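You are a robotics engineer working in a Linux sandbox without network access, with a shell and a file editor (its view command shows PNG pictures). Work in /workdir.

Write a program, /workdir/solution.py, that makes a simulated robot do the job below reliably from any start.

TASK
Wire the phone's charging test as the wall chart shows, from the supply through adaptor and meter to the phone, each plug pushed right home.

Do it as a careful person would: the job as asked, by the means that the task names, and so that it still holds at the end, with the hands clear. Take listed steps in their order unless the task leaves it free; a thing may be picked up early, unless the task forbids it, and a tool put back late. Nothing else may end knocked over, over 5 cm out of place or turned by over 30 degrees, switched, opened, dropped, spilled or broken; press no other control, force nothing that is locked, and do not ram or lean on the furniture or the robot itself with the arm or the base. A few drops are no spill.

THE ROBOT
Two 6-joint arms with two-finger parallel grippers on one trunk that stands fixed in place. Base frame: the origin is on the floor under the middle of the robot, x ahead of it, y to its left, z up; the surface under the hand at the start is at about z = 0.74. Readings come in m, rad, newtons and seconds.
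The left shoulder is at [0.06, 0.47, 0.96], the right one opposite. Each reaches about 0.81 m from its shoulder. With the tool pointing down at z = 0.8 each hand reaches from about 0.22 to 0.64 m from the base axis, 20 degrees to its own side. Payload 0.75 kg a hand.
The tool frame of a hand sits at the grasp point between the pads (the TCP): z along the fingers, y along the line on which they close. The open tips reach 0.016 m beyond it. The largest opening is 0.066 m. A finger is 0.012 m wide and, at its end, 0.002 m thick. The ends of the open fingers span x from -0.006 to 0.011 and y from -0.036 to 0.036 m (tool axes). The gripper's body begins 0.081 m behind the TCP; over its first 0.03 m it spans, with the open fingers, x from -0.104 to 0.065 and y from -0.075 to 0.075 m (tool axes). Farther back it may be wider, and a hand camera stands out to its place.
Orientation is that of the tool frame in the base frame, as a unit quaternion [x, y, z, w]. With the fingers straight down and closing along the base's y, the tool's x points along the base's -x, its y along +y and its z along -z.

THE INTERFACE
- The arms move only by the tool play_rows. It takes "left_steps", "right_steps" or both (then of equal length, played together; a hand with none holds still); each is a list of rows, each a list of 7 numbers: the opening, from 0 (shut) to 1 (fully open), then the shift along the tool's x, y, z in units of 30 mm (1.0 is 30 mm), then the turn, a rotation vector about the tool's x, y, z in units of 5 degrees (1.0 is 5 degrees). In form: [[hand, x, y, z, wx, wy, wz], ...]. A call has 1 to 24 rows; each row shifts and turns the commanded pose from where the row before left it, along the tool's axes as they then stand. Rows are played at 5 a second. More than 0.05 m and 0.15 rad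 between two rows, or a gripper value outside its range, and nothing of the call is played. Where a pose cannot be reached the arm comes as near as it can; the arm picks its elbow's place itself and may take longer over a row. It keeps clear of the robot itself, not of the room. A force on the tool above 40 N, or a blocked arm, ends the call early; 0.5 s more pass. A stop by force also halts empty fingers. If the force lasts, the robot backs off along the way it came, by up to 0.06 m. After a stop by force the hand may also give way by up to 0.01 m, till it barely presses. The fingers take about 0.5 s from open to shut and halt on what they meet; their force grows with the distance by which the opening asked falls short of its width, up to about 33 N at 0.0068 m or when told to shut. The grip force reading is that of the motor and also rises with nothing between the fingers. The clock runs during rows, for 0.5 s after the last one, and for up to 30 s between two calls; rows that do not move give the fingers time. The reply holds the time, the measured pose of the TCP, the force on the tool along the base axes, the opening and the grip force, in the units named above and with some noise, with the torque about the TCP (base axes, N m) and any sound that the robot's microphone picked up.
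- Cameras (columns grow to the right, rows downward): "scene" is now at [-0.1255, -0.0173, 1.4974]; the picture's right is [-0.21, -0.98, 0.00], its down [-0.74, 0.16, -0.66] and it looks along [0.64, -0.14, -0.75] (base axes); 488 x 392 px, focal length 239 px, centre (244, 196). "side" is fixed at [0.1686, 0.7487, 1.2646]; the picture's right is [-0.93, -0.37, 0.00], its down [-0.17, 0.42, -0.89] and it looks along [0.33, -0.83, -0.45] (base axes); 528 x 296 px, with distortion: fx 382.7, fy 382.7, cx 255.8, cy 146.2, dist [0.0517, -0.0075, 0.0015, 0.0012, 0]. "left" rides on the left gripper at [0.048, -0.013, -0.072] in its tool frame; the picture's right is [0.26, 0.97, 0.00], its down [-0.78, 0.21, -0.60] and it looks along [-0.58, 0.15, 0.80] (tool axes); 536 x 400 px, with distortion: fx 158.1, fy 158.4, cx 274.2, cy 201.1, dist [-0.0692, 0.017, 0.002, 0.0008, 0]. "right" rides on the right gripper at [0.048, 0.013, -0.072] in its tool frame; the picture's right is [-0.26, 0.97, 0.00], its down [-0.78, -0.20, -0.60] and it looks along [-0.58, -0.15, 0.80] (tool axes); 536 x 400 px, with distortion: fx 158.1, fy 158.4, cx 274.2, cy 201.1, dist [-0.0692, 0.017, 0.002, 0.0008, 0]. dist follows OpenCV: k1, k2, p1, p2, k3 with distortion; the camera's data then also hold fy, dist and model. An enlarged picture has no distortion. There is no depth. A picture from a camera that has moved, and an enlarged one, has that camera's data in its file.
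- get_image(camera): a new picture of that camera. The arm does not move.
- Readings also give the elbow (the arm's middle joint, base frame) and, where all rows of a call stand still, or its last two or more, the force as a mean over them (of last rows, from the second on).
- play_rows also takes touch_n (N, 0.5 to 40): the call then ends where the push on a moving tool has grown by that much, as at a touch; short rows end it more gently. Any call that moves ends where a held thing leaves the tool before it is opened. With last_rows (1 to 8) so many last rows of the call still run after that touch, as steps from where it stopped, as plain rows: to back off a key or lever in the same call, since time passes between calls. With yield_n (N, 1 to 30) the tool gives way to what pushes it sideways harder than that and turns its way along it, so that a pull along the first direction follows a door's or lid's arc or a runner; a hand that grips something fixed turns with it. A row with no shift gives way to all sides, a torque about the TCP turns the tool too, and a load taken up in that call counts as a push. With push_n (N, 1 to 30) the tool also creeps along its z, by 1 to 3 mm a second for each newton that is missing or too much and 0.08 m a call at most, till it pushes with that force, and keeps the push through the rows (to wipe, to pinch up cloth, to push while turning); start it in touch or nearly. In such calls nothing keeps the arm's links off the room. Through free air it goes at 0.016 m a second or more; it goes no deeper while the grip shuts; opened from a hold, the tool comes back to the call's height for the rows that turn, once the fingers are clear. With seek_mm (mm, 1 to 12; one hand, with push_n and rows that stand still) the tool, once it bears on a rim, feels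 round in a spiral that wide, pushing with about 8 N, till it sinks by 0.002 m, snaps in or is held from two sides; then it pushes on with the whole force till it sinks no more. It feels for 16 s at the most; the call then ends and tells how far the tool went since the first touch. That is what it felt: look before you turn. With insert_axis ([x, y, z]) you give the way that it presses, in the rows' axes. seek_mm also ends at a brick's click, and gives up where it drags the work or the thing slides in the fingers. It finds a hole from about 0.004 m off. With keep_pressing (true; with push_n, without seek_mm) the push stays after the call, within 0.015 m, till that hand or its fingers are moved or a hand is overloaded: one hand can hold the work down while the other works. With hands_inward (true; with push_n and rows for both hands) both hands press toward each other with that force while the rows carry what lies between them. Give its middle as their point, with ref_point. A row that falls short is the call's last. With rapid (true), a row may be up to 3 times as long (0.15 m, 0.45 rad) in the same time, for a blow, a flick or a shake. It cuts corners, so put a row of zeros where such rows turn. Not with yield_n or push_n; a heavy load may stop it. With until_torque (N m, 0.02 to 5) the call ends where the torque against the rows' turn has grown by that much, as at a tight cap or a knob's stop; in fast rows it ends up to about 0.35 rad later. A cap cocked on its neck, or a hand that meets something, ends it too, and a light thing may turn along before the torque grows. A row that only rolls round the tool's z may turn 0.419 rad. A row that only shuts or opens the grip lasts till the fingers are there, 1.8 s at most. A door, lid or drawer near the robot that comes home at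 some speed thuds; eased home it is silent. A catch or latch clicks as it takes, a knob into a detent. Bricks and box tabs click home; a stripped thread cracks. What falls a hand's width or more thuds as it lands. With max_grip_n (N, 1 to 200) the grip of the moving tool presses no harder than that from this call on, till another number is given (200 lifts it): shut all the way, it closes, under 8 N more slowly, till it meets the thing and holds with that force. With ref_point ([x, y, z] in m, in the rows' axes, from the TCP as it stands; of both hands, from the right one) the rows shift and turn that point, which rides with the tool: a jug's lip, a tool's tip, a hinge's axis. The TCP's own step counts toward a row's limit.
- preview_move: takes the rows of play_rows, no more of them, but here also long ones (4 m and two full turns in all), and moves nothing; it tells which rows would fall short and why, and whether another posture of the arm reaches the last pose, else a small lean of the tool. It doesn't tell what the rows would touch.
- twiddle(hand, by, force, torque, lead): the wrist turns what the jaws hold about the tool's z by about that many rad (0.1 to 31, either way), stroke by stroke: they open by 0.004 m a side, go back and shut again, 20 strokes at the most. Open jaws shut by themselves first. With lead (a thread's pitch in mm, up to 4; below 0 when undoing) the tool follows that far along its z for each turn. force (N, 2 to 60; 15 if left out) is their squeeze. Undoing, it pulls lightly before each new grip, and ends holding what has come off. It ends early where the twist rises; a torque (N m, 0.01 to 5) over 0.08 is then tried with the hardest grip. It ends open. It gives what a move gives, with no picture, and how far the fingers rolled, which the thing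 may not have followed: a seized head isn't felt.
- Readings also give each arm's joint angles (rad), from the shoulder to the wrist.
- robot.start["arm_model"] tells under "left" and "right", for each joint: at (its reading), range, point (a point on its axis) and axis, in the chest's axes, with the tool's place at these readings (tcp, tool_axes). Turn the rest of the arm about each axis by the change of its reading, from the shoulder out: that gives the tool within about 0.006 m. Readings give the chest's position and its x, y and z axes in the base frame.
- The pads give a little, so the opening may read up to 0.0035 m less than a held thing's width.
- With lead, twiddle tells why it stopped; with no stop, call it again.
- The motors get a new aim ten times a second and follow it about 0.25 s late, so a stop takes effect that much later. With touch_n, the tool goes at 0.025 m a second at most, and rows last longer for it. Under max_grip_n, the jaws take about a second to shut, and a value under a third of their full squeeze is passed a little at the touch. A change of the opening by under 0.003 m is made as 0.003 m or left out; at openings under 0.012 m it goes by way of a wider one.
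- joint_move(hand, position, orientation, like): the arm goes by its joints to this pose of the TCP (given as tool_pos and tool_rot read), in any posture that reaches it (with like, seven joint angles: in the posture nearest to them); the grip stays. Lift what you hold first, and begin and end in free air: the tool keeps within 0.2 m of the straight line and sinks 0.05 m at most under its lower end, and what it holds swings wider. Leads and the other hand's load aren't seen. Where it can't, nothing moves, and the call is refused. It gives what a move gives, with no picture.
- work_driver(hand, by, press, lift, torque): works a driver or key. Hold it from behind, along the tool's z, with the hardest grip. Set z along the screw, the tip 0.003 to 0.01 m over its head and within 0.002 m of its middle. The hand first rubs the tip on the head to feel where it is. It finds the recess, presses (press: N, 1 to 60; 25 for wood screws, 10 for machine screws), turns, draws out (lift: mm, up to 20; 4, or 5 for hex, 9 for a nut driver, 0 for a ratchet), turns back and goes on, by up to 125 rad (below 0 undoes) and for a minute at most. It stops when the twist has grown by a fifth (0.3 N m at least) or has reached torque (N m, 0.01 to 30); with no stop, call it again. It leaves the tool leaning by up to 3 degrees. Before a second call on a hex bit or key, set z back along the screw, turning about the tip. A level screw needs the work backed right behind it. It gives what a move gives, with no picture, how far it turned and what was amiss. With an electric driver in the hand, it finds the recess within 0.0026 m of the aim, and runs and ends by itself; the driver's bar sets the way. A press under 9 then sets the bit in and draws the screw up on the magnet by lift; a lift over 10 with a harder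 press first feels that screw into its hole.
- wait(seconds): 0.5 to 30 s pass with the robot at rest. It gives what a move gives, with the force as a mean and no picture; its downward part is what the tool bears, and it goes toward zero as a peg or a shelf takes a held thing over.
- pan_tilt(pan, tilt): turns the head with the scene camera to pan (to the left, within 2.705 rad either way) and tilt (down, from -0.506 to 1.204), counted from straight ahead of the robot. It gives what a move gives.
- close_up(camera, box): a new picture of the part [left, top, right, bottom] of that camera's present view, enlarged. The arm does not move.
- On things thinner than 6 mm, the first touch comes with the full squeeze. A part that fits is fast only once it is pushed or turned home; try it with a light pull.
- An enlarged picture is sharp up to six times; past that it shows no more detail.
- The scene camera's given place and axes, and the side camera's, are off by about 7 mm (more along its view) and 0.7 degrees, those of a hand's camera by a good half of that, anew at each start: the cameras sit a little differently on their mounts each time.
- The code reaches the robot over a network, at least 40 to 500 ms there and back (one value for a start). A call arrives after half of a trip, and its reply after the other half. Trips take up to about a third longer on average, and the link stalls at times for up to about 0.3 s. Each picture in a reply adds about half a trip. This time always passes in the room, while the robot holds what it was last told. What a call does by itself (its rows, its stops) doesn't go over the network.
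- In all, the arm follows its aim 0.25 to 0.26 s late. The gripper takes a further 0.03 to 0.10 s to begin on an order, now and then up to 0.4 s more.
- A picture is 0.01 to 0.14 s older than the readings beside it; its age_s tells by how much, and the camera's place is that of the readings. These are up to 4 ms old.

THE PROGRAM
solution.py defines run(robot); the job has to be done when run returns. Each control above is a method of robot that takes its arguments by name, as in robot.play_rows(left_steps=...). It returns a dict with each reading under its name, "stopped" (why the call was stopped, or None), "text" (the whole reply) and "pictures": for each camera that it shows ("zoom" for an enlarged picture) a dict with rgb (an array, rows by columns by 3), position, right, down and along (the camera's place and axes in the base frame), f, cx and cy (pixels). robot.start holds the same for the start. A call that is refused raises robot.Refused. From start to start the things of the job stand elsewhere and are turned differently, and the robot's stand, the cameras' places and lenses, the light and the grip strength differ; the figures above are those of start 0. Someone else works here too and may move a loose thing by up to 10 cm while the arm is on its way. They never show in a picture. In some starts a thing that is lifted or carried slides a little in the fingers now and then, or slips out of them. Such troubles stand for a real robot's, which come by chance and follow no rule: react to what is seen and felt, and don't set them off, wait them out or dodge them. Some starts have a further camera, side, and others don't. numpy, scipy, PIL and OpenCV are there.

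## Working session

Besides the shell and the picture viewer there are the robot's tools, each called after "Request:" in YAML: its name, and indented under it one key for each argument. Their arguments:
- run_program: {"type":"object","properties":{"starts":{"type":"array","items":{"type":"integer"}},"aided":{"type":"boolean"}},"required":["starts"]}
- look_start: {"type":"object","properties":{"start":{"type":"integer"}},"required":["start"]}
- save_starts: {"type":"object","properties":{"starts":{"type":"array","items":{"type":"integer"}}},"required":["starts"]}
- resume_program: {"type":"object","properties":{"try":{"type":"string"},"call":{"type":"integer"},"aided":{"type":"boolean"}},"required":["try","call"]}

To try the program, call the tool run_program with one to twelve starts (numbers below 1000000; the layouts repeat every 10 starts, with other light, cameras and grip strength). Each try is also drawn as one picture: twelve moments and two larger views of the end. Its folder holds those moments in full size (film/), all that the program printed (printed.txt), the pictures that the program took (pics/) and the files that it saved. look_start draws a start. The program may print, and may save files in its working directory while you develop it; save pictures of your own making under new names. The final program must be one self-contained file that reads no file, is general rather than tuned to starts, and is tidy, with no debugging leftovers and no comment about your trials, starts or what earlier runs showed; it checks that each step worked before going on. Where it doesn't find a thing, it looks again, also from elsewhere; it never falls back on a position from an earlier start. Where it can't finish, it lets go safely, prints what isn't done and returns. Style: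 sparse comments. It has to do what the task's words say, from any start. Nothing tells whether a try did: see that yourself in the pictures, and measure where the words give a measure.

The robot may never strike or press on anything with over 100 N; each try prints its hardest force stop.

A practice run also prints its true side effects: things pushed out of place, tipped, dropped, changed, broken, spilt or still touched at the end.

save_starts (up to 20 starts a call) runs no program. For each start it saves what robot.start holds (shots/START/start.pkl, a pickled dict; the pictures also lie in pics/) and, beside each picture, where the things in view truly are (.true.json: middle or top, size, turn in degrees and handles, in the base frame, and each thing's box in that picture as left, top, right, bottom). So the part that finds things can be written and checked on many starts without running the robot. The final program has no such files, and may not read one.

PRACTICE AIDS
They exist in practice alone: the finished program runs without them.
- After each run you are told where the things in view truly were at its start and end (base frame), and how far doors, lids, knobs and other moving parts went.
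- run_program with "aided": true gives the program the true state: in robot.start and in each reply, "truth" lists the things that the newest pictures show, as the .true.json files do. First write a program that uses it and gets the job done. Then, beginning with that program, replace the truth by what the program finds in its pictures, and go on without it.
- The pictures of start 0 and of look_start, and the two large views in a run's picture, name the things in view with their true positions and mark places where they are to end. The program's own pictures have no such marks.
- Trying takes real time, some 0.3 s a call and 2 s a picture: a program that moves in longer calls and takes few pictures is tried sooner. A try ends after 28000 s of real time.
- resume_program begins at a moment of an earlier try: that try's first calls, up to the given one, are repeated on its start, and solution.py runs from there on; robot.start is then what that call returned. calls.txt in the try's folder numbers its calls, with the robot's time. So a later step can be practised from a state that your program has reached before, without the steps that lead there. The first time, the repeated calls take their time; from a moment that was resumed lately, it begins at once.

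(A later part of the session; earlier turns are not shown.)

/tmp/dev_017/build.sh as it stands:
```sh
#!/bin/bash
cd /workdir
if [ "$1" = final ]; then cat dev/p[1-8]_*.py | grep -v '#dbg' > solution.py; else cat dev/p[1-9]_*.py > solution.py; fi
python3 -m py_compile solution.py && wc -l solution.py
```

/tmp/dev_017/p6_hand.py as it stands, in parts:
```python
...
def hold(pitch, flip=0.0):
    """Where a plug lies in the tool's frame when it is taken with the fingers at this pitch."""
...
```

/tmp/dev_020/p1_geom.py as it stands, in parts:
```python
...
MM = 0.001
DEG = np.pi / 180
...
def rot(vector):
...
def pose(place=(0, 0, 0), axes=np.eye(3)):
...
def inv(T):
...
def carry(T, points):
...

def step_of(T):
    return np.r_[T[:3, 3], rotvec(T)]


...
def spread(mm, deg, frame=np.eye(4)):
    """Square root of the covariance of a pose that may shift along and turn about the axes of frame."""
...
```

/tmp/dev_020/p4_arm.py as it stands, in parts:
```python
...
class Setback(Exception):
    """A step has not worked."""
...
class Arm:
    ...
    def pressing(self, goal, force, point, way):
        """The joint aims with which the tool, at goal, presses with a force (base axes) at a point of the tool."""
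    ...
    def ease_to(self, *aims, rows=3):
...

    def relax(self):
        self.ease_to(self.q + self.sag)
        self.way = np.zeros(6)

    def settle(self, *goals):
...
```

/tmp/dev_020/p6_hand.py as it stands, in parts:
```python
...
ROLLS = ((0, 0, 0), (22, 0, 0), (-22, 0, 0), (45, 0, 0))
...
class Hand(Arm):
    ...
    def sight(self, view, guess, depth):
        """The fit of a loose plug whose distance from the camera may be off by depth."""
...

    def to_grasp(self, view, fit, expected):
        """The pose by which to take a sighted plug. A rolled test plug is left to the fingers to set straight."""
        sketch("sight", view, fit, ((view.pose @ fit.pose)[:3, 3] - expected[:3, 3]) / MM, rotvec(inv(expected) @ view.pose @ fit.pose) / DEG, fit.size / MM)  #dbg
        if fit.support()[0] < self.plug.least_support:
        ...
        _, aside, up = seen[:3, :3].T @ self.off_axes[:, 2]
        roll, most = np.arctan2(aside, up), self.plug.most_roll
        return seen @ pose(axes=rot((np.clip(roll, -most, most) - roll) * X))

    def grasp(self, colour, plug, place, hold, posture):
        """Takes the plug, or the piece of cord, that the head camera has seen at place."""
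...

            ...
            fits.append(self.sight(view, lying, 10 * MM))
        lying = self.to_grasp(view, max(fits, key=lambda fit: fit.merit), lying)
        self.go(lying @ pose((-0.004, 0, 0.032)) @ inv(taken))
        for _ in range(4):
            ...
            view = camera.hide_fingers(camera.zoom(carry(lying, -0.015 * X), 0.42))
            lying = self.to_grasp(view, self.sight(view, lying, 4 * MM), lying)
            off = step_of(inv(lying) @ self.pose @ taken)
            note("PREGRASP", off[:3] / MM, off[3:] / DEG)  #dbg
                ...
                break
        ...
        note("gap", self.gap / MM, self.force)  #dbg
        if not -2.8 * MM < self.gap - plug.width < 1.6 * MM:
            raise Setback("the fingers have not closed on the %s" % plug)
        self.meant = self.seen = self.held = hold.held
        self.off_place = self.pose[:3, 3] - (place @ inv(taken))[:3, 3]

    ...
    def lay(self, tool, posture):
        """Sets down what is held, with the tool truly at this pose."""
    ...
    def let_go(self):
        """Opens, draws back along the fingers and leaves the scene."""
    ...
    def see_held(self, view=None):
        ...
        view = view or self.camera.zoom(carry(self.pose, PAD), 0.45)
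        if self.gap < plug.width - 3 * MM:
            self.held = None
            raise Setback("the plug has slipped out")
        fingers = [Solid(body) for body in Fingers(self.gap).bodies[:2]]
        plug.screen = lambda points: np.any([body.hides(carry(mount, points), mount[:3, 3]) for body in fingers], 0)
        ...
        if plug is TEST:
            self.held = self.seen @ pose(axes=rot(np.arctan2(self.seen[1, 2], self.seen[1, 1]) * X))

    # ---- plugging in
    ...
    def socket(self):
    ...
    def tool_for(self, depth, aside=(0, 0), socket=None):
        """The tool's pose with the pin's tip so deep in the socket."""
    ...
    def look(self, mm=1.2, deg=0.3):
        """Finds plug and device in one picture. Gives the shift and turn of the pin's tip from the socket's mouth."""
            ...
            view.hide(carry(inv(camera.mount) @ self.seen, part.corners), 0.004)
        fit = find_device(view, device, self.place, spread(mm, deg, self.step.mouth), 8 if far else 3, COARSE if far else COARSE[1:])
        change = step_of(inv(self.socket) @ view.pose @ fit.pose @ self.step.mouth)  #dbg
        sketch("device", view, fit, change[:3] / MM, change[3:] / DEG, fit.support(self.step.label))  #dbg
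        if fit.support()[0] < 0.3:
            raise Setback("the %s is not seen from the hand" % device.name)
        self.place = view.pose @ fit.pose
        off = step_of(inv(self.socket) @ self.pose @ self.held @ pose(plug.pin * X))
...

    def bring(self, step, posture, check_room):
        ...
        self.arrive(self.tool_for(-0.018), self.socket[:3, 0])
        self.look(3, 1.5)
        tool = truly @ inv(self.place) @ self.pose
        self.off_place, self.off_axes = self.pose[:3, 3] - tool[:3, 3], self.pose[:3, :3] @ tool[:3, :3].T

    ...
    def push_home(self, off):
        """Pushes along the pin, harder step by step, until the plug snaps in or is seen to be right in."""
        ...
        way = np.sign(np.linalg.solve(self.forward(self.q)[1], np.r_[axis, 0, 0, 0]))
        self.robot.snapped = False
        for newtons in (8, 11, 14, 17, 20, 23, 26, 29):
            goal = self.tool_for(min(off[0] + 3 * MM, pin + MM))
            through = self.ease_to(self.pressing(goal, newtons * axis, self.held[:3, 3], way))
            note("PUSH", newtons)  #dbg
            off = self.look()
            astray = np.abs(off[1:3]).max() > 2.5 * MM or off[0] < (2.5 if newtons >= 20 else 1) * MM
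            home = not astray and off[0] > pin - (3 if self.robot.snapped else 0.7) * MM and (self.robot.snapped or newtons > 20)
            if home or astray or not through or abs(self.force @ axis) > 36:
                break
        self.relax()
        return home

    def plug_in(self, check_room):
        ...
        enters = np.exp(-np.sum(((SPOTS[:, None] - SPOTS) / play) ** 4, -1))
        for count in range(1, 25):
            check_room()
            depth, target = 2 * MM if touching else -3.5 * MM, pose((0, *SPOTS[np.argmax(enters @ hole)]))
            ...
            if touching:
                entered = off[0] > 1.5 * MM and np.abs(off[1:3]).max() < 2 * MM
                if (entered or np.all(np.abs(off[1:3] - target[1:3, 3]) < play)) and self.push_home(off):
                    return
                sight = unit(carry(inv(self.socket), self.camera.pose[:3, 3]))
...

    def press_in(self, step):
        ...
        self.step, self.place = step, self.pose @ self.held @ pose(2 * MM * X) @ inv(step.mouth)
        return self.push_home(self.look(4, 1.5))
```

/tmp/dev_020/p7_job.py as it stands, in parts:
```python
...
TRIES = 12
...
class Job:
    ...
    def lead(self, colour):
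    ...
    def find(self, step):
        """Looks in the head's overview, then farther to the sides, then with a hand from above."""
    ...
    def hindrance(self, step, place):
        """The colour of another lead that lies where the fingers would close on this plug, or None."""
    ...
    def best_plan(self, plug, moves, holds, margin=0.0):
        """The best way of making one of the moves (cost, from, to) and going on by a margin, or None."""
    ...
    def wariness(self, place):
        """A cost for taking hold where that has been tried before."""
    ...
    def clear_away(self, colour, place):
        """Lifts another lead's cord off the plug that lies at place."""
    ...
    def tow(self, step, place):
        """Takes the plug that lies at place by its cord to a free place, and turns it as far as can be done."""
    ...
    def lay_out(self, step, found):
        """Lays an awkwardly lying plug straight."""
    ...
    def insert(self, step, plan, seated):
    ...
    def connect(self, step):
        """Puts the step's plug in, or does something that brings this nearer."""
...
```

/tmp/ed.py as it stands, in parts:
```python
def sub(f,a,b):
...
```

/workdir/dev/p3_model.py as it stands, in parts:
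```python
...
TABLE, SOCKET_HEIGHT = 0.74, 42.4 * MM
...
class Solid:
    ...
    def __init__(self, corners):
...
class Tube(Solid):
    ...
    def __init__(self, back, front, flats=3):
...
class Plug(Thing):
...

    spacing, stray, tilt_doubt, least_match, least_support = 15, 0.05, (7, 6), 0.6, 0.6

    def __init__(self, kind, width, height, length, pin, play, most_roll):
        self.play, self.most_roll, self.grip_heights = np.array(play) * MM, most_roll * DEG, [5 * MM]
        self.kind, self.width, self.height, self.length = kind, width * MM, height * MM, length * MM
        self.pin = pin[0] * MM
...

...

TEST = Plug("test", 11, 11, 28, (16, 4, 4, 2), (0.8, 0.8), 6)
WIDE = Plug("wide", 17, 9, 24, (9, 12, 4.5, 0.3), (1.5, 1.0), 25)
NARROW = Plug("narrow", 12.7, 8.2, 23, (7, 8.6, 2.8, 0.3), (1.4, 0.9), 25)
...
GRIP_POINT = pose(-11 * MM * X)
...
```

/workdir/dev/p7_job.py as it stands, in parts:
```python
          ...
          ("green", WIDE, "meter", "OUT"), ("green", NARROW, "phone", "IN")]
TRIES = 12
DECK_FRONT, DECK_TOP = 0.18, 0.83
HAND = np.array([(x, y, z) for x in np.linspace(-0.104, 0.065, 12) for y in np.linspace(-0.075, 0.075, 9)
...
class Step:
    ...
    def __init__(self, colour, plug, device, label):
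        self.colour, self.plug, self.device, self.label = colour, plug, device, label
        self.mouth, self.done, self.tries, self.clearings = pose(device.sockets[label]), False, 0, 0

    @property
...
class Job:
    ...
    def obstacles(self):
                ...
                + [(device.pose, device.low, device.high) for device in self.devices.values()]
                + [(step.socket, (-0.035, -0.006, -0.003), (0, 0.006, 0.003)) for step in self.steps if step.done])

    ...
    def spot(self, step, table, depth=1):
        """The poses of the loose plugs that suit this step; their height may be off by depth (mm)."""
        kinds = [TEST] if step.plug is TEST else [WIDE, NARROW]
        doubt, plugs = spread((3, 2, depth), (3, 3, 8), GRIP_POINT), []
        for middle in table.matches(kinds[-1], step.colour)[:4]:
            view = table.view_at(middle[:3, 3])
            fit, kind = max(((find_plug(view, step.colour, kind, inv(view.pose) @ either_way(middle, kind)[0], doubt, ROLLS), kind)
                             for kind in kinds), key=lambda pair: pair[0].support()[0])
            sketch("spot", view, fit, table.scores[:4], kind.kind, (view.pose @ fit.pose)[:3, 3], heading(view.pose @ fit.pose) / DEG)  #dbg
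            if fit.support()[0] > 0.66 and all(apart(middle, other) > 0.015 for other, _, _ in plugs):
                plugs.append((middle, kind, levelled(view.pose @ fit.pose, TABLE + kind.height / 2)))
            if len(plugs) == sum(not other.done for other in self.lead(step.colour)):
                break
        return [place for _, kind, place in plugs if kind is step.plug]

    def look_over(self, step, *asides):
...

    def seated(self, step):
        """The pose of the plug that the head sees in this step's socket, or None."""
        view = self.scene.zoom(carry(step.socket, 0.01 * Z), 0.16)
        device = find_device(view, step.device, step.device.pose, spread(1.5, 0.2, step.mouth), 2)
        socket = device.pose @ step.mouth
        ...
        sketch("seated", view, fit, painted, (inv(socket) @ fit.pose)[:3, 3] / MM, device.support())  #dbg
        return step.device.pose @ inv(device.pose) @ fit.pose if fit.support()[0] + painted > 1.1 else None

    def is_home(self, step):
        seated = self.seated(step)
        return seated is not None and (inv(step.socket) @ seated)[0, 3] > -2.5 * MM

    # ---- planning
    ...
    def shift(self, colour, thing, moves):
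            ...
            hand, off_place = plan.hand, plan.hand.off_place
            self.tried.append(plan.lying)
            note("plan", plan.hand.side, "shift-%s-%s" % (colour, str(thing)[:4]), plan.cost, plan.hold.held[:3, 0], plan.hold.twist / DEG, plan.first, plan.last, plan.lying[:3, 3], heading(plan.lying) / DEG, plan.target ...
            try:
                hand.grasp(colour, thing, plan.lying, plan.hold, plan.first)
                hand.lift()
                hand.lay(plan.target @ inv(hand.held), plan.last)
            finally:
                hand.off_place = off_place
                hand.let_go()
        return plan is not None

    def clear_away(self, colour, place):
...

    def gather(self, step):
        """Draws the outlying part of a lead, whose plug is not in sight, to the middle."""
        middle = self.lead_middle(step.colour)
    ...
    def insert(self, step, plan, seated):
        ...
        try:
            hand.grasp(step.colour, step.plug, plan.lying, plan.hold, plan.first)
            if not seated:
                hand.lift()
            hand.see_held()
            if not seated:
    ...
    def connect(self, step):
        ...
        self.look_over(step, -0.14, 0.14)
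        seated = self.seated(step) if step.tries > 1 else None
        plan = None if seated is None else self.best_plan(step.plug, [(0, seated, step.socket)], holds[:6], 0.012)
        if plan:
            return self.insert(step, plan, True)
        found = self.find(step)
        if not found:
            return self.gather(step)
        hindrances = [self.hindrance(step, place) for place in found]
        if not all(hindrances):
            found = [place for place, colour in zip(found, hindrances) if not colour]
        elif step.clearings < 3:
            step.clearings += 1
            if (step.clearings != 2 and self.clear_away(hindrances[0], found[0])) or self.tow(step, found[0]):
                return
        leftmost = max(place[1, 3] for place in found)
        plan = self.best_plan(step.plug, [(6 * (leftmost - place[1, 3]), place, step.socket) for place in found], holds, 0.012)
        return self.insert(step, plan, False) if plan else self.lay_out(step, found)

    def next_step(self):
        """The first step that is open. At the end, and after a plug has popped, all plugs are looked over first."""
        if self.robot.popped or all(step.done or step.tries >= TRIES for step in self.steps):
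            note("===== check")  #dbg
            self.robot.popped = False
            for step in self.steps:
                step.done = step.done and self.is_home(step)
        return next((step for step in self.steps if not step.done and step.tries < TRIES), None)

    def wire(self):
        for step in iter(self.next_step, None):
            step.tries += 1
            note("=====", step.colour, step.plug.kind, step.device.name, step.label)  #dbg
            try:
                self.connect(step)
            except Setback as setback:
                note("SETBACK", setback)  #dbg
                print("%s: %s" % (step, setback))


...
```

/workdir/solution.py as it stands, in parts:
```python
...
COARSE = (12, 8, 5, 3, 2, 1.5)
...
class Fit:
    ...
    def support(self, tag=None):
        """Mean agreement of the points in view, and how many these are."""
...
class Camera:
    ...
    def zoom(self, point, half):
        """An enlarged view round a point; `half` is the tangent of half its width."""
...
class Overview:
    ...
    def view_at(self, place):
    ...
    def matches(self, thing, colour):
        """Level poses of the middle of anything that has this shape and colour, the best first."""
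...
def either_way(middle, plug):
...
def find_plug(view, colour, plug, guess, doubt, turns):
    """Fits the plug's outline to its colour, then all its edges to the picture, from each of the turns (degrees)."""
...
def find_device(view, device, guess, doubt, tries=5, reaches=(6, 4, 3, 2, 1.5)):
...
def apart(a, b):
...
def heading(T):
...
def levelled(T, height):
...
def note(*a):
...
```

```bash
cd /workdir; cat /tmp/ed.py; cat > /tmp/e1.py <<'EOF'
exec(open('/tmp/ed.py').read())

# ---- arm
sub('p4_arm.py', '''    def relax(self):
        self.ease_to(self.q + self.sag)
        self.way = np.zeros(6)
''', '''    def relax(self, way=0):
        """Takes the pressure off, but for what the joints' friction holds against this way of theirs."""
        self.ease_to(self.q + self.sag + 0.7 * way * self.FRICTION)
        self.way = np.zeros(6)
''')

# ---- hand
sub('p6_hand.py', '''    def to_grasp(self, view, fit, expected):
        """The pose by which to take a sighted plug. A rolled test plug is left to the fingers to set straight."""
''', '''    def to_grasp(self, view, fit, expected):
        """The pose by which to take a sighted plug, and the roll from there that is left to the fingers."""
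''')
sub('p6_hand.py', '''        roll, most = np.arctan2(aside, up), self.plug.most_roll
        return seen @ pose(axes=rot((np.clip(roll, -most, most) - roll) * X))
''', '''        roll, most = np.arctan2(aside, up), self.plug.most_roll
        rest = roll - np.clip(roll, -most, most)
        return seen @ rolled(-rest), rest
''')
sub('p6_hand.py', '''        lying = self.to_grasp(view, max(fits, key=lambda fit: fit.merit), lying)
''', '''        lying, roll = self.to_grasp(view, max(fits, key=lambda fit: fit.merit), lying)
''')
sub('p6_hand.py', '''            lying = self.to_grasp(view, self.sight(view, lying, 4 * MM), lying)
''', '''            lying, roll = self.to_grasp(view, self.sight(view, lying @ rolled(roll), 4 * MM), lying)
''')
sub('p6_hand.py', '''        if not -2.8 * MM < self.gap - plug.width < 1.6 * MM:
            raise Setback("the fingers have not closed on the %s" % plug)
        self.meant = self.seen = self.held = hold.held
''', '''        if not plug.height - 2.8 * MM < self.gap < plug.width + 1.6 * MM:
            raise Setback("the fingers have not closed on the %s" % plug)
        # A plug that is caught on edge is laid down aslant, so that it falls flat.
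        self.seen = self.held = hold.held
        self.meant = hold.held @ rolled(np.copysign(35 * DEG, roll) * (self.gap < plug.width - 3 * MM))
''')
sub('p6_hand.py', '''        if self.gap < plug.width - 3 * MM:
            self.held = None
            raise Setback("the plug has slipped out")
''', '''        if self.gap < plug.height - 3 * MM:
            self.held = None
            raise Setback("the plug has slipped out")
        if self.gap < plug.width - 3 * MM:
            raise Setback("the plug is not held by its sides")
''')
sub('p6_hand.py', '''            self.held = self.seen @ pose(axes=rot(np.arctan2(self.seen[1, 2], self.seen[1, 1]) * X))
''', '''            self.held = self.seen @ rolled(np.arctan2(self.seen[1, 2], self.seen[1, 1]))
''')
sub('p1_geom.py', '''def step_of(T):''', '''def rolled(angle):
    return pose(axes=rot(angle * X))


def step_of(T):''')
sub('p6_hand.py', '''COARSE if far else COARSE[1:])
''', '''COARSE if far else COARSE[1:])
        if fit.support()[0] < 0.6:
            other = find_device(view, device, self.place, spread(mm + 6, deg + 1.2, self.step.mouth), 8, COARSE)
            note("WIDER", fit.support(), fit.merit, other.support(), other.merit)  #dbg
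            fit = other if other.merit > fit.merit + 6 else fit
''')
sub('p6_hand.py', "        if fit.support()[0] < 0.3:\n", "        if fit.support()[0] < 0.36:\n")
sub('p6_hand.py', "        self.look(3, 1.5)\n", "        self.look(4, 1.5)\n")
sub('p6_hand.py', '''        self.robot.snapped = False
        for newtons in (8, 11, 14, 17, 20, 23, 26, 29):
            goal = self.tool_for(min(off[0] + 3 * MM, pin + MM))
            through = self.ease_to(self.pressing(goal, newtons * axis, self.held[:3, 3], way))
            note("PUSH", newtons)  #dbg
            off = self.look()
            astray = np.abs(off[1:3]).max() > 2.5 * MM or off[0] < (2.5 if newtons >= 20 else 1) * MM
            home = not astray and off[0] > pin - (3 if self.robot.snapped else 0.7) * MM and (self.robot.snapped or newtons > 20)
            if home or astray or not through or abs(self.force @ axis) > 36:
                break
        self.relax()
        return home
''', '''
        def press(depth, newtons):
            note("PUSH", newtons)  #dbg
            return self.ease_to(self.pressing(self.tool_for(depth), newtons * axis, self.held[:3, 3], way))

        self.robot.snapped = False
        for newtons, least in zip(range(8, 30, 3), (0.6, 1, 1, 1, 2.5, 2.5, 2.5, 2.5)):
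            through = press(min(off[0] + 3 * MM, pin + MM), newtons)
            off = self.look()
            if np.abs(off[1:3]).max() > 3 * MM or off[0] < least * MM:
                break
            if off[0] > pin - 3 * MM if self.robot.snapped else off[0] > pin - 1.2 * MM and newtons > 15:
                press(pin + 1.5 * MM, 13)
                self.relax(way)
                return True
            if not through or abs(self.force @ axis) > 36:
                break
        self.relax()
        return False
''')
sub('p6_hand.py', "        for count in range(1, 25):\n", "        for count in range(1, 15):\n")
sub('p6_hand.py', '''                entered = off[0] > 1.5 * MM and np.abs(off[1:3]).max() < 2 * MM
                if (entered or np.all(np.abs(off[1:3] - target[1:3, 3]) < play)) and self.push_home(off):
''', '''                entered = off[0] > 1.5 * MM and np.abs(off[1:3]).max() < 2.5 * MM
                if (entered or np.all(np.abs(off[1:3] - target[1:3, 3]) < 1.5 * play)) and self.push_home(off):
''')
sub('p6_hand.py', "        return self.push_home(self.look(4, 1.5))", "        return self.push_home(self.look(4, 2.5))")

# ---- job
sub('p7_job.py', "TRIES = 12\n", "ROUNDS = (10, 18)\n")
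sub('p7_job.py', '''        self.mouth, self.done, self.tries, self.clearings = pose(device.sockets[label]), False, 0, 0
''', '''        self.mouth, self.tries = pose(device.sockets[label]), 0
        self.seated, self.pressed, self.done = None, False, False
''')
sub('p7_job.py', '''        kinds = [TEST] if step.plug is TEST else [WIDE, NARROW]
        doubt, plugs = spread((3, 2, depth), (3, 3, 8), GRIP_POINT), []
        for middle in table.matches(kinds[-1], step.colour)[:4]:
            view = table.view_at(middle[:3, 3])
            fit, kind = max(((find_plug(view, step.colour, kind, inv(view.pose) @ either_way(middle, kind)[0], doubt, ROLLS), kind)
                             for kind in kinds), key=lambda pair: pair[0].support()[0])
            sketch("spot", view, fit, table.scores[:4], kind.kind, (view.pose @ fit.pose)[:3, 3], heading(view.pose @ fit.pose) / DEG)  #dbg
            if fit.support()[0] > 0.66 and all(apart(middle, other) > 0.015 for other, _, _ in plugs):
                plugs.append((middle, kind, levelled(view.pose @ fit.pose, TABLE + kind.height / 2)))
            if len(plugs) == sum(not other.done for other in self.lead(step.colour)):
                break
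        return [place for _, kind, place in plugs if kind is step.plug]
''', '''        lead = self.lead(step.colour)
        loose = [other.plug for other in lead if other.seated is None or other is step]
        doubt, plugs = spread((3, 2, depth), (3, 3, 8), GRIP_POINT), []
        for middle in table.matches(lead[-1].plug, step.colour)[:4]:
            view = table.view_at(middle[:3, 3])
            fits = {kind: find_plug(view, step.colour, kind, inv(view.pose) @ either_way(middle, kind)[0], doubt, ROLLS)
                    for kind in set(loose)}
            fit, supports = fits[step.plug], [fit.support()[0] for fit in fits.values()]
            sketch("spot", view, fit, table.scores[:4], max(supports), (view.pose @ fit.pose)[:3, 3], heading(view.pose @ fit.pose) / DEG)  #dbg
            if max(supports) > 0.66 and all(apart(middle, other) > 0.015 for other, _, _ in plugs):
                place = levelled(view.pose @ fit.pose, TABLE + step.plug.height / 2)
                plugs.append((middle, fit.support()[0] - np.mean(supports), place))
            if len(plugs) == len(loose):
                break
        least = max(suits for _, suits, _ in plugs) if len(plugs) == len(loose) else 0
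        return [place for _, suits, place in plugs if suits >= least]
''')
sub('p7_job.py', '''    def seated(self, step):
        """The pose of the plug that the head sees in this step's socket, or None."""
        view = self.scene.zoom(carry(step.socket, 0.01 * Z), 0.16)
''', '''    def check(self, step):
        """Looks whether and how the step's plug sits in its socket. One that seems a hair short is to be pressed once more."""
        view = self.scene.zoom(carry(step.socket, 0.01 * Z), 0.16)
        step.device.plugs[step.label] = step.plug
''')
sub('p7_job.py', '''        return step.device.pose @ inv(device.pose) @ fit.pose if fit.support()[0] + painted > 1.1 else None

    def is_home(self, step):
        seated = self.seated(step)
        return seated is not None and (inv(step.socket) @ seated)[0, 3] > -2.5 * MM
''', '''        if fit.support()[0] + painted > 1.1:
            short = step.plug.sunk - (inv(socket) @ fit.pose)[0, 3]
            step.seated, step.done = step.socket @ inv(socket) @ fit.pose, short < (3 if step.pressed else 1.3) * MM
        else:
            step.seated, step.pressed, step.done = None, False, False
            del step.device.plugs[step.label]
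''')
sub('p3_model.py', '''    def __init__(self, kind, width, height, length, pin, play, most_roll):
        self.play, self.most_roll, self.grip_heights = np.array(play) * MM, most_roll * DEG, [5 * MM]
''', '''    def __init__(self, kind, width, height, length, pin, play, most_roll, sunk=0):
        self.play, self.most_roll, self.sunk = np.array(play) * MM, most_roll * DEG, sunk * MM
''')
sub('p3_model.py', '''    spacing, stray, tilt_doubt, least_match, least_support = 15, 0.05, (7, 6), 0.6, 0.6
''', '''    spacing, stray, tilt_doubt, least_match, least_support = 15, 0.05, (7, 6), 0.6, 0.6
    grip_heights = [5 * MM]
''')
sub('p3_model.py', '(0.8, 0.8), 6)', '(0.8, 0.8), 6, 1)')
sub('p7_job.py', '''(0, 0.006, 0.003)) for step in self.steps if step.done])''', '''(0, 0.006, 0.003)) for step in self.steps if step.done])''')
sub('p7_job.py', '''                hand.lay(plan.target @ inv(hand.held), plan.last)
''', '''                hand.lay(plan.target @ inv(hand.meant), plan.last)
''')
sub('p7_job.py', '''    def gather(self, step):
''', '''    def free_up(self, step, place):
        """After every other miss at this place: takes away the cord that lies over the plug, or the plug by its own cord."""
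        misses = self.wariness(place)
        if misses % 2 == 0:
            return False
        self.tried.append(place)
        colour = self.hindrance(step, place)
        if colour and misses % 4 == 1 and self.clear_away(colour, place):
            return True
        return (colour or misses > 1) and self.tow(step, place)

    def gather(self, step):
''')
sub('p7_job.py', '''        try:
            hand.grasp(step.colour, step.plug, plan.lying, plan.hold, plan.first)
            if not seated:
''', '''        try:
            self.tried.append(plan.lying)
            hand.grasp(step.colour, step.plug, plan.lying, plan.hold, plan.first)
            self.tried.pop()
            if not seated:
''')
sub('p7_job.py', '''            hand.let_go()
        step.done = self.is_home(step)
''', '''            hand.let_go()
''')
sub('p7_job.py', '''        seated = self.seated(step) if step.tries > 1 else None
        plan = None if seated is None else self.best_plan(step.plug, [(0, seated, step.socket)], holds[:6], 0.012)
        if plan:
            return self.insert(step, plan, True)
        found = self.find(step)
        if not found:
            return self.gather(step)
        hindrances = [self.hindrance(step, place) for place in found]
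        if not all(hindrances):
            found = [place for place, colour in zip(found, hindrances) if not colour]
        elif step.clearings < 3:
            step.clearings += 1
            if (step.clearings != 2 and self.clear_away(hindrances[0], found[0])) or self.tow(step, found[0]):
                return
        leftmost = max(place[1, 3] for place in found)
        plan = self.best_plan(step.plug, [(6 * (leftmost - place[1, 3]), place, step.socket) for place in found], holds, 0.012)
        return self.insert(step, plan, False) if plan else self.lay_out(step, found)

    def next_step(self):
        """The first step that is open. At the end, and after a plug has popped, all plugs are looked over first."""
        if self.robot.popped or all(step.done or step.tries >= TRIES for step in self.steps):
            note("===== check")  #dbg
            self.robot.popped = False
            for step in self.steps:
                step.done = step.done and self.is_home(step)
        return next((step for step in self.steps if not step.done and step.tries < TRIES), None)

    def wire(self):
        for step in iter(self.next_step, None):
            step.tries += 1
            note("=====", step.colour, step.plug.kind, step.device.name, step.label)  #dbg
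            try:
                self.connect(step)
            except Setback as setback:
                note("SETBACK", setback)  #dbg
                print("%s: %s" % (step, setback))
''', '''        if step.seated is not None:
            step.pressed = True
            plan = self.best_plan(step.plug, [(0, step.seated, step.socket)], holds, 0.012)
            if not plan:
                raise Setback("there is no way to press the plug")
            return self.insert(step, plan, True)
        found = self.find(step)
        if not found:
            return self.gather(step)
        if self.free_up(step, min(found, key=self.wariness)):
            return
        leftmost = max(place[1, 3] for place in found)
        moves = [(6 * (leftmost - place[1, 3]) + self.wariness(place) + bool(self.hindrance(step, place)), place, step.socket)
                 for place in found]
        plan = self.best_plan(step.plug, moves, holds, 0.012)
        return self.insert(step, plan, False) if plan else self.lay_out(step, found)

    def next_step(self, tries):
        """The first step that is open. At the end, and after a plug has popped, all plugs are looked over first."""
        if self.robot.popped or all(step.done or step.tries >= tries for step in self.steps):
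            note("===== check")  #dbg
            self.robot.popped = False
            for step in self.steps:
                if step.done:
                    self.check(step)
        return next((step for step in self.steps if not step.done and step.tries < tries), None)

    def wire(self):
        for tries in ROUNDS:
            for step in iter(partial(self.next_step, tries), None):
                step.tries += 1
                note("=====", step.colour, step.plug.kind, step.device.name, step.label)  #dbg
                try:
                    self.connect(step)
                except Setback as setback:
                    note("SETBACK", setback)  #dbg
                    print("%s: %s" % (step, setback))
                self.check(step)
            if all(step.done for step in self.steps):
                break
''')
EOF
python3 /tmp/e1.py && dev/build.sh && python3 -m pyflakes solution.py 2>/dev/null | head; grep -n "is_home\|\.seated(" dev/*.py
```

```text
def sub(f,a,b):
    f='/workdir/dev/'+f; s=open(f).read(); assert s.count(a)==1,(f,s.count(a),a); open(f,'w').write(s.replace(a,b))
1699 solution.py
```

```bash
cd /workdir; cat > /tmp/e2.py <<'EOF'
exec(open('/tmp/ed.py').read())
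sub('p7_job.py', '''        if step.seated is not None:
            step.pressed = True
            plan = self.best_plan(step.plug, [(0, step.seated, step.socket)], holds, 0.012)
            if not plan:
                raise Setback("there is no way to press the plug")
''', '''        if step.seated is not None and self.wariness(step.seated) < 2:
            step.pressed = True
            plan = self.best_plan(step.plug, [(0, step.seated, step.socket)], holds[:6], 0.012)
            if not plan:
                self.tried.append(step.seated)
                raise Setback("there is no way to press the plug")
''')
EOF
python3 /tmp/e2.py && dev/build.sh; cat dev/sum.py
```

```text
1700 solution.py
import sys,re,glob
for d in sys.argv[1:]:
    print('##',d)
    cur=None
    for l in list(open(d+'/log.txt'))+['[0] ===== end']:
        n=re.match(r'\[(\d+)\]',l); 
        if not n: continue
        n=int(n.group(1)); t=l.split(' ',1)[1].strip()
        if t.startswith('====='):
            if cur: print(' ',cur['h'],'|',re.sub(r'(?<=[.gl]) (?=[.gl])|(?<=[0-9l]) \.','',' '.join(cur['e'])))
            cur=dict(h='%3d %s'%(n,t[6:]),e=[])
        elif cur is None: continue
        elif t.startswith('plan'): cur['e'].append(t.split()[1][0].upper()+t.split()[2]+'(%s)'%t.split()[3][:3])
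        elif ' seated' in t: cur['e'].append('s%s/%s'%(t.split()[2][1:5],re.search(r'\[(\S+)',t).group(1)))
        elif t.startswith('PREGRASP'): cur['e'].append('g')
        elif t.startswith('OFF'): cur['e'].append('.')
        elif t.startswith('TAP True'): cur['e'].append('l')
        elif t.startswith('PUSH'): cur['e'].append('p'+t.split()[1])
        elif t.startswith('TEXT'): cur['e'].append('SNAP' if 'snap' in t else '<%d %s>'%(n,t[6:60]))
        elif t.startswith(('SETBACK','NOTE')): cur['e'].append('[%d %s]'%(n,t))
        if cur: cur['e']=[x for x in cur['e']]
```

Request:
run_program:
  starts: [23,24,25,26,27,28]

```text
start 23: the program ran to its end; ended at 796 s after 402 calls; force stops 1, the hardest at 40 N; side effects: none; picture: runs/023_start23/film.png
truly, at the start (base frame, m): black lead middle [0.251, 0.127, 0.743]; black test plug middle [0.329, 0.22, 0.745], turned -59.0 degrees; black test plug middle [0.37, 0.151, 0.745], turned -59.0 degrees; red lead middle [0.341, 0.048, 0.744]; red test plug middle [0.443, 0.116, 0.745], turned -75.0 degrees; red test plug middle [0.463, 0.039, 0.745], turned -75.0 degrees; white lead middle [0.27, -0.028, 0.743]; white wide plug middle [0.388, -0.023, 0.745], turned -107.0 degrees; white narrow plug middle [0.364, -0.099, 0.744], turned -108.0 degrees; green lead middle [0.365, -0.315, 0.742]; green wide plug middle [0.473, -0.266, 0.744], turned -86.0 degrees; green narrow plug middle [0.478, -0.346, 0.744], turned -86.0 degrees; purple lens cloth middle [0.543, 0.49, 0.754], its own corners [[0.569, 0.524, 0.741], [0.53, 0.604, 0.741], [0.405, 0.5, 0.757], [0.523, 0.439, 0.741]], 44% lying open; pink polishing cloth middle [0.34, 0.556, 0.758], its own corners [[0.343, 0.475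, 0.741], [0.279, 0.569, 0.741], [0.308, 0.667, 0.752], [0.385, 0.503, 0.741]], 38% lying open
truly, at the end (base frame, m): black lead middle [0.411, 0.213, 0.76]; black test plug middle [0.519, 0.293, 0.782], turned -90.0 degrees; black test plug middle [0.519, 0.13, 0.782], turned -90.0 degrees; red lead middle [0.462, 0.116, 0.786]; red test plug middle [0.519, 0.242, 0.782], turned -89.0 degrees; red test plug middle [0.518, 0.082, 0.782], turned -90.0 degrees; white lead middle [0.433, 0.015, 0.761]; white wide plug middle [0.518, 0.028, 0.782], turned -90.0 degrees; white narrow plug middle [0.517, -0.088, 0.782], turned -90.0 degrees; green lead middle [0.411, -0.212, 0.761]; green wide plug middle [0.517, -0.148, 0.782], turned -90.0 degrees; green narrow plug middle [0.517, -0.282, 0.782], turned -90.0 degrees
white wide plug into adaptor OUT: the fingers have not closed on the wide plug
the left hand met something
All eight plugs are home.

start 24: the program ran to its end; ended at 723 s after 476 calls; force stops 3, the hardest at 40 N; side effects: none; picture: runs/023_start24/film.png
truly, at the start (base frame, m): black lead middle [0.281, 0.27, 0.743]; black test plug middle [0.402, 0.276, 0.745], turned -106.0 degrees; black test plug middle [0.38, 0.199, 0.746], turned -106.0 degrees; red lead middle [0.382, 0.18, 0.743]; red test plug middle [0.494, 0.244, 0.745], turned -110.0 degrees; red test plug middle [0.466, 0.169, 0.745], turned -110.0 degrees; white lead middle [0.327, -0.005, 0.742]; white wide plug middle [0.44, -0.041, 0.744], turned -127.0 degrees; white narrow plug middle [0.391, -0.104, 0.744], turned -127.0 degrees; green lead middle [0.326, -0.286, 0.742]; green wide plug middle [0.441, -0.256, 0.744], turned -95.0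 degrees; green narrow plug middle [0.433, -0.335, 0.744], turned -95.0 degrees
truly, at the end (base frame, m): black lead middle [0.418, 0.182, 0.763]; black test plug middle [0.513, 0.292, 0.782], turned -89.0 degrees; black test plug middle [0.519, 0.13, 0.782], turned -90.0 degrees; red lead middle [0.423, 0.143, 0.76]; red test plug middle [0.519, 0.243, 0.782], turned -90.0 degrees; red test plug middle [0.519, 0.083, 0.782], turned -90.0 degrees; white lead middle [0.41, -0.029, 0.763]; white wide plug middle [0.517, 0.028, 0.782], turned -90.0 degrees; white narrow plug middle [0.517, -0.088, 0.782], turned -90.0 degrees; green lead middle [0.411, -0.212, 0.761]; green wide plug middle [0.518, -0.147, 0.782], turned -90.0 degrees; green narrow plug middle [0.517, -0.282, 0.782], turned -90.0 degrees
black test plug into supply -: the left hand met something
white narrow plug into meter IN: the plug has shifted too far in the fingers
All eight plugs are home.

start 25: the program ran to its end; ended at 697 s after 451 calls; force stops 0; side effects: none; picture: runs/023_start25/film.png
truly, at the start (base frame, m): black lead middle [0.254, 0.143, 0.743]; black test plug middle [0.375, 0.16, 0.745], turned -101.0 degrees; black test plug middle [0.359, 0.081, 0.745], turned -101.0 degrees; red lead middle [0.343, 0.041, 0.744]; red test plug middle [0.459, 0.067, 0.745], turned -94.0 degrees; red test plug middle [0.453, -0.013, 0.745], turned -94.0 degrees; white lead middle [0.338, -0.167, 0.743]; white wide plug middle [0.414, -0.074, 0.744], turned -60.0 degrees; white narrow plug middle [0.451, -0.145, 0.744], turned -60.0 degrees; green lead middle [0.386, -0.232, 0.743]; green wide plug middle [0.505, -0.232, 0.744], turned -110.0 degrees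; green narrow plug middle [0.478, -0.307, 0.744], turned -110.0 degrees
truly, at the end (base frame, m): black lead middle [0.411, 0.213, 0.761]; black test plug middle [0.519, 0.293, 0.782], turned -90.0 degrees; black test plug middle [0.519, 0.13, 0.782], turned -90.0 degrees; red lead middle [0.411, 0.167, 0.762]; red test plug middle [0.519, 0.243, 0.782], turned -90.0 degrees; red test plug middle [0.519, 0.083, 0.782], turned -90.0 degrees; white lead middle [0.414, -0.05, 0.76]; white wide plug middle [0.517, 0.028, 0.782], turned -90.0 degrees; white narrow plug middle [0.517, -0.088, 0.782], turned -90.0 degrees; green lead middle [0.421, -0.183, 0.762]; green wide plug middle [0.518, -0.147, 0.782], turned -90.0 degrees; green narrow plug middle [0.517, -0.282, 0.782], turned -90.0 degrees
white wide plug into adaptor OUT: out of the right hand's reach
All eight plugs are home.

start 26: the program ran to its end; ended at 689 s after 436 calls; force stops 8, the hardest at 69 N; side effects: none; picture: runs/023_start26/film.png
truly, at the start (base frame, m): black lead middle [0.281, 0.224, 0.743]; black test plug middle [0.354, 0.321, 0.745], turned -56.0 degrees; black test plug middle [0.399, 0.254, 0.745], turned -56.0 degrees; red lead middle [0.292, 0.092, 0.743]; red test plug middle [0.363, 0.191, 0.745], turned -54.0 degrees; red test plug middle [0.41, 0.126, 0.745], turned -58.0 degrees; white lead middle [0.296, -0.016, 0.742]; white wide plug middle [0.377, 0.062, 0.744], turned -63.0 degrees; white narrow plug middle [0.415, 0.005, 0.744], turned -67.0 degrees; green lead middle [0.255, -0.158, 0.742]; green wide plug middle [0.371, -0.182, 0.744], turned -122.0 degrees; green narrow plug middle [0.329, -0.25, 0.744], turned -122.0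 degrees
truly, at the end (base frame, m): black lead middle [0.369, 0.282, 0.809]; black test plug middle [0.467, 0.342, 0.782], turned -90.0 degrees; black test plug middle [0.469, 0.18, 0.782], turned -90.0 degrees; red lead middle [0.361, 0.216, 0.761]; red test plug middle [0.469, 0.293, 0.782], turned -90.0 degrees; red test plug middle [0.469, 0.132, 0.782], turned -90.0 degrees; white lead middle [0.36, 0.024, 0.761]; white wide plug middle [0.467, 0.078, 0.782], turned -90.0 degrees; white narrow plug middle [0.467, -0.038, 0.782], turned -90.0 degrees; green lead middle [0.361, -0.163, 0.761]; green wide plug middle [0.468, -0.098, 0.782], turned -90.0 degrees; green narrow plug middle [0.467, -0.233, 0.782], turned -90.0 degrees
the left hand met something
the left hand met something
the left hand met something
the left hand met something
the left hand met something
the left hand met something
red test plug into supply +: the left arm met something
red test plug into supply +: the left hand met something
All eight plugs are home.

start 27: the program ran to its end; ended at 513 s after 344 calls; force stops 0; side effects: none; picture: runs/023_start27/film.png
truly, at the start (base frame, m): black lead middle [0.257, 0.297, 0.743]; black test plug middle [0.358, 0.365, 0.745], turned -75.0 degrees; black test plug middle [0.378, 0.288, 0.745], turned -75.0 degrees; red lead middle [0.361, 0.116, 0.743]; red test plug middle [0.467, 0.176, 0.745], turned -79.0 degrees; red test plug middle [0.482, 0.098, 0.745], turned -79.0 degrees; white lead middle [0.281, 0.061, 0.743]; white wide plug middle [0.392, 0.103, 0.745], turned -89.0 degrees; white narrow plug middle [0.393, 0.023, 0.744], turned -89.0 degrees; green lead middle [0.353, -0.055, 0.742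]; green wide plug middle [0.472, -0.061, 0.744], turned -113.0 degrees; green narrow plug middle [0.44, -0.134, 0.744], turned -113.0 degrees
truly, at the end (base frame, m): black lead middle [0.411, 0.312, 0.761]; black test plug middle [0.519, 0.392, 0.782], turned -90.0 degrees; black test plug middle [0.519, 0.23, 0.782], turned -90.0 degrees; red lead middle [0.41, 0.262, 0.762]; red test plug middle [0.519, 0.342, 0.782], turned -90.0 degrees; red test plug middle [0.519, 0.182, 0.782], turned -90.0 degrees; white lead middle [0.41, 0.073, 0.762]; white wide plug middle [0.518, 0.128, 0.782], turned -90.0 degrees; white narrow plug middle [0.517, 0.013, 0.782], turned -90.0 degrees; green lead middle [0.411, -0.112, 0.761]; green wide plug middle [0.517, -0.048, 0.782], turned -90.0 degrees; green narrow plug middle [0.517, -0.182, 0.782], turned -90.0 degrees
All eight plugs are home.

start 28: the program ran to its end; ended at 644 s after 346 calls; force stops 0; side effects: none; picture: runs/023_start28/film.png
truly, at the start (base frame, m): black lead middle [0.255, 0.072, 0.743]; black test plug middle [0.37, 0.114, 0.745], turned -89.0 degrees; black test plug middle [0.371, 0.034, 0.745], turned -89.0 degrees; red lead middle [0.3, -0.109, 0.743]; red test plug middle [0.389, -0.027, 0.745], turned -64.0 degrees; red test plug middle [0.423, -0.102, 0.746], turned -75.0 degrees; white lead middle [0.29, -0.137, 0.743]; white wide plug middle [0.407, -0.165, 0.744], turned -124.0 degrees; white narrow plug middle [0.36, -0.23, 0.744], turned -123.0 degrees; green lead middle [0.39, -0.458, 0.742]; green wide plug middle [0.474, -0.375, 0.744], turned -65.0 degrees; green narrow plug middle [0.507, -0.448, 0.744], turned -65.0 degrees; purple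 lens cloth middle [0.543, 0.39, 0.754], its own corners [[0.569, 0.424, 0.741], [0.53, 0.504, 0.741], [0.405, 0.4, 0.757], [0.522, 0.339, 0.741]], 44% lying open; pink polishing cloth middle [0.339, 0.456, 0.758], its own corners [[0.343, 0.376, 0.741], [0.279, 0.47, 0.741], [0.308, 0.567, 0.752], [0.385, 0.403, 0.741]], 38% lying open
truly, at the end (base frame, m): black lead middle [0.411, 0.113, 0.761]; black test plug middle [0.519, 0.193, 0.782], turned -90.0 degrees; black test plug middle [0.519, 0.03, 0.782], turned -90.0 degrees; red lead middle [0.414, 0.049, 0.761]; red test plug middle [0.519, 0.143, 0.782], turned -90.0 degrees; red test plug middle [0.519, -0.017, 0.782], turned -90.0 degrees; white lead middle [0.422, -0.094, 0.763]; white wide plug middle [0.518, -0.072, 0.782], turned -90.0 degrees; white narrow plug middle [0.517, -0.187, 0.782], turned -90.0 degrees; green lead middle [0.411, -0.312, 0.76]; green wide plug middle [0.518, -0.247, 0.782], turned -90.0 degrees; green narrow plug middle [0.517, -0.382, 0.781], turned -90.0 degrees
All eight plugs are home.
```

```bash
cd /workdir; python3 dev/sum.py runs/023_start2[3-8] | cut -c1-260
```

```text
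## runs/023_start23
   16 black test supply - | L30/-15(0.7) gg....l. p8 p11 p14 p17 p20 SNAP . p13 s0.83/0.371
   59 black test adaptor - | L40/0(0.5) gg....l. p8 p11 p14 SNAP . p13 s0.78/-0.037
  100 red test supply + | L40/0(0.3) gg....l. p8 p11 p14 p17 p20 SNAP . p13 s0.83/1.32
  144 red test adaptor + | L40/0(0.5) gg....l. p8 p11 p14 SNAP . p13 s0.82/1.31
  184 white wide adaptor OUT | L40/0(2.0) g [200 SETBACK the fingers have not closed on the wide plug] s0.36/-2.15
  201 white wide adaptor OUT | Lshift-red-cord(1.4) g s0.37/-2.10
  224 white wide adaptor OUT | L45/0(2.1) g....l.l.l.l. p8 p11 p14 p17 p13 <268 stopped in row 5 (left hand): the force on the tool pa> s0.90/0.321
  273 white narrow meter IN | R30/15(1.3) gg....l. p8l. p8 p11 p14 SNAP . p13 s0.88/0.086
  318 green wide meter OUT | R40/0(0.3) g....l. p8 p11 p14 SNAP . p13 s0.92/-0.315
  356 green narrow phone IN | R40/0(0.1) gg....l. p8 p11 SNAP . p13 s0.83/0.96
  394 check | s0.84/0.601 s0.80/0.798 s0.80/0.97 s0.73/1.24 s0.85/0.275 s0.89/0.056 s0.92/-0.183 s0.83/0.95
## runs/023_start24
   16 black test supply - | L45/0(0.3) gg....l. p8 p11 p14 p17 p20 p23 <54 stopped in row 3 (left hand): the force on the tool pa> . <57 stopped in row 3 (left hand): the force on the tool pa> <58 stopped in row 9 (left hand): the held thingleft the > [62 SETB
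   63 black test supply - | L30/0(0.2) gggg. p8..l.l. p8 p11 p14 p17 p20 p23 p26l. p8 p11 p14 p17 p20 p23l. p8 p11 p14 p17 p20 p13 s0.64/2.35
  141 black test adaptor - | L40/0(0.4) g....l. p8 p11 p14 SNAP . p13 s0.76/0.332
  179 red test supply + | L40/15(0.3) g....l. p8 p11 p14 p17 SNAP . p13 s0.86/1.33
  219 red test adaptor + | L40/0(0.5) gg....l. p8 p11 p14 SNAP . p13 s0.82/1.51
  259 white wide adaptor OUT | L40/0(1.0) g....l.l. p8l. p8 p11 p14 p17 p13 s0.93/0.265
  306 white narrow meter IN | R40/0(0.6) g....l. p8l. p8 p11 p14 <341 stopped in row 3 (right hand): the force on the tool p> . [351 SETBACK the plug has shifted too far in the fingers] s0.62/-0.519
  352 white narrow meter IN | R35/0(0.5) g....l. p8l. p8 p11 p14 SNAP . p13 s0.88/-0.059
  395 green wide meter OUT | R40/0(0.3) g....l. p8 p11 SNAP . p13 s0.91/-0.168
  431 green narrow phone IN | R40/0(0.2) g....l. p8 p11 p14 SNAP . p13 s0.83/0.98
  468 check | s0.61/2.17 s0.79/0.93 s0.82/1.09 s0.84/1.54 s0.94/0.286 s0.89/-0.091 s0.92/-0.178 s0.82/0.97
## runs/023_start25
   16 black test supply - | L40/0(0.3) g....l. p8 p11 p14 SNAP . p13 s0.84/1.37
   54 black test adaptor - | L40/0(0.7) gg....l. p8 p11 p14 p17 SNAP . p13 s0.78/1.34
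   98 red test supply + | L40/0(0.3) g....l. p8 p11 p14 p17 p20 p23 p26l.l. p8l. p8l. p8l. p8 p11 p14 p17 p20 p23 p26 p29 SNAP <175 heard: pop)> l.l. p8l.l. p8 p11 p14 p17 p20 SNAP . p13 s0.81/1.43
  202 check | s0.86/1.17 s0.81/1.22 s0.78/1.36
  205 red test adaptor + | L35/0(0.9) g....l. p8 p11 p14 p17 SNAP . p13 s0.81/1.40
  245 white wide adaptor OUT | R50/0(2.6) g....l. p8 [281 SETBACK out of the right hand's reach] s0.44/-2.25
  282 white wide adaptor OUT | L35/-15(1.3) g....l. p8 p11 p14 SNAP . p13 s0.93/0.372
  320 white narrow meter IN | R40/0(0.4) g....l. p8 p11l. p8 p11 p14 p17 SNAP . p13 s0.84/-0.091
  367 green wide meter OUT | R40/30(0.7) g....l. p8 p11 p14 SNAP . p13 s0.92/0.046
  405 green narrow phone IN | R40/0(0.4) gg....l. p8 p11 SNAP . p13 s0.81/1.45
  443 check | s0.85/1.21 s0.79/1.23 s0.78/1.27 s0.80/1.54 s0.92/0.312 s0.83/-0.053 s0.93/0.089 s0.80/1.24
## runs/023_start26
   16 black test supply - | L40/0(0.3) gg....l. p8 p11 p14 p17 p13 s0.83/0.458
   58 black test adaptor - | L40/0(0.2) gg....l. p8 p11 p14 SNAP . p13 s0.81/0.366
   98 red test supply + | L40/0(0.3) g....l. p8 p11 p14 p17 SNAP . p13 <136 stopped in row 4 (left hand): the force on the tool pa> <138 stopped in row 4 (left hand): the force on the tool pa> <140 stopped in row 4 (left hand): the force on the tool pa> s0.45/
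  141 red test supply + | L40/0(0.3) <144 stopped (left hand): the force on the tool passed its > <146 stopped in row 4 (left hand): the force on the tool pa> <148 stopped in row 4 (left hand): the force on the tool pa> <150 stopped in row 3 (left hand): the f
  151 red test supply + | L45/0(2.2) <154 heard: pop, thud)> g...... <179 stopped in row 12 (left hand): the force on the tool p> [189 SETBACK the left hand met something] s0.81/-0.097
  190 check | s0.67/1.68 s0.37/1.17 s0.82/-0.179
  193 black test adaptor - | L30/0(1.8) g....l. p8 p11 p14 SNAP . p13 s0.82/0.745
  232 red test adaptor + | L40/0(0.2) gg....l. p8 p11 p14 SNAP . p13 s0.78/0.206
  272 white wide adaptor OUT | L40/0(0.5) g....l. p8 p11 p14 SNAP . p13 s0.92/-0.325
  310 white narrow meter IN | R40/0(0.5) g....l. p8 p11 p14 p17 SNAP . p13 s0.89/-0.239
  350 green wide meter OUT | R40/0(0.2) g....l.l. p8 p11 p14 SNAP . p13 s0.93/0.143
  390 green narrow phone IN | R40/0(0.2) g....l. p8 p11 p14 SNAP . p13 s0.82/1.06
  428 check | s0.68/1.92 s0.82/0.753 s0.79/0.049 s0.78/0.364 s0.92/-0.219 s0.89/-0.247 s0.94/0.180 s0.82/1.06
## runs/023_start27
   16 black test supply - | L45/0(0.4) g....l. p8 p11 p14 SNAP . p13 s0.83/1.05
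   53 black test adaptor - | L40/0(0.5) gg....l. p8 p11 p14 p17 SNAP . p13 s0.80/2.01
   96 red test supply + | L50/0(0.6) g....l. p8 p11 p14 p17 p20 SNAP . p13 s0.78/0.87
  138 red test adaptor + | L40/0(0.3) gg....l. p8 p11 p14 SNAP . p13 s0.81/2.04
  178 white wide adaptor OUT | L40/0(0.2) g....l. p8 p11 p14 SNAP . p13 s0.92/0.773
  216 white narrow meter IN | L45/0(1.4) gg....l. p8 p11 p14 SNAP . p13 s0.80/0.293
  256 green wide meter OUT | R40/0(0.8) gg....l. p8 p11 p14 SNAP . p13 s0.90/-0.088
  296 green narrow phone IN | R40/0(0.2) gg....l. p8 p11 p14 SNAP . p13 s0.85/1.53
  336 check | s0.81/1.03 s0.79/1.82 s0.79/0.93 s0.79/1.93 s0.91/0.83 s0.80/0.135 s0.92/-0.357 s0.83/1.63
## runs/023_start28
   16 black test supply - | L40/0(0.2) gg....l. p8 p11 p14 SNAP . p13 s0.82/1.36
   56 black test adaptor - | L40/15(1.2) g....l. p8 p11 p14 SNAP . p13 s0.86/1.65
   94 red test supply + | L40/-15(1.1) g....l. p8 p11 p14 p17 SNAP . p13 s0.83/1.45
  134 red test adaptor + | R40/0(0.8) g....l. p8 p11 p14 p17 SNAP . p13 s0.86/1.70
  174 white wide adaptor OUT | R35/15(1.2) g....l. p8l. p8 p11 p14 SNAP . p13 s0.92/0.719
  217 white narrow meter IN | R40/0(0.4) g....l. p8 p11 p14 p17 p20l. p8 p11 SNAP . p13 s0.84/-0.033
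  266 green wide meter OUT | R40/0(0.6) g....l. p8 p11 p14 SNAP . p13 s0.86/-0.281
  304 green narrow phone IN | R50/0(0.4) g....l. p8 p11 SNAP . p13 s0.78/0.223
  338 check | s0.81/1.17 s0.86/1.61 s0.81/1.35 s0.84/1.63 s0.92/0.674 s0.85/-0.160 s0.85/-0.376 s0.77/0.259
```

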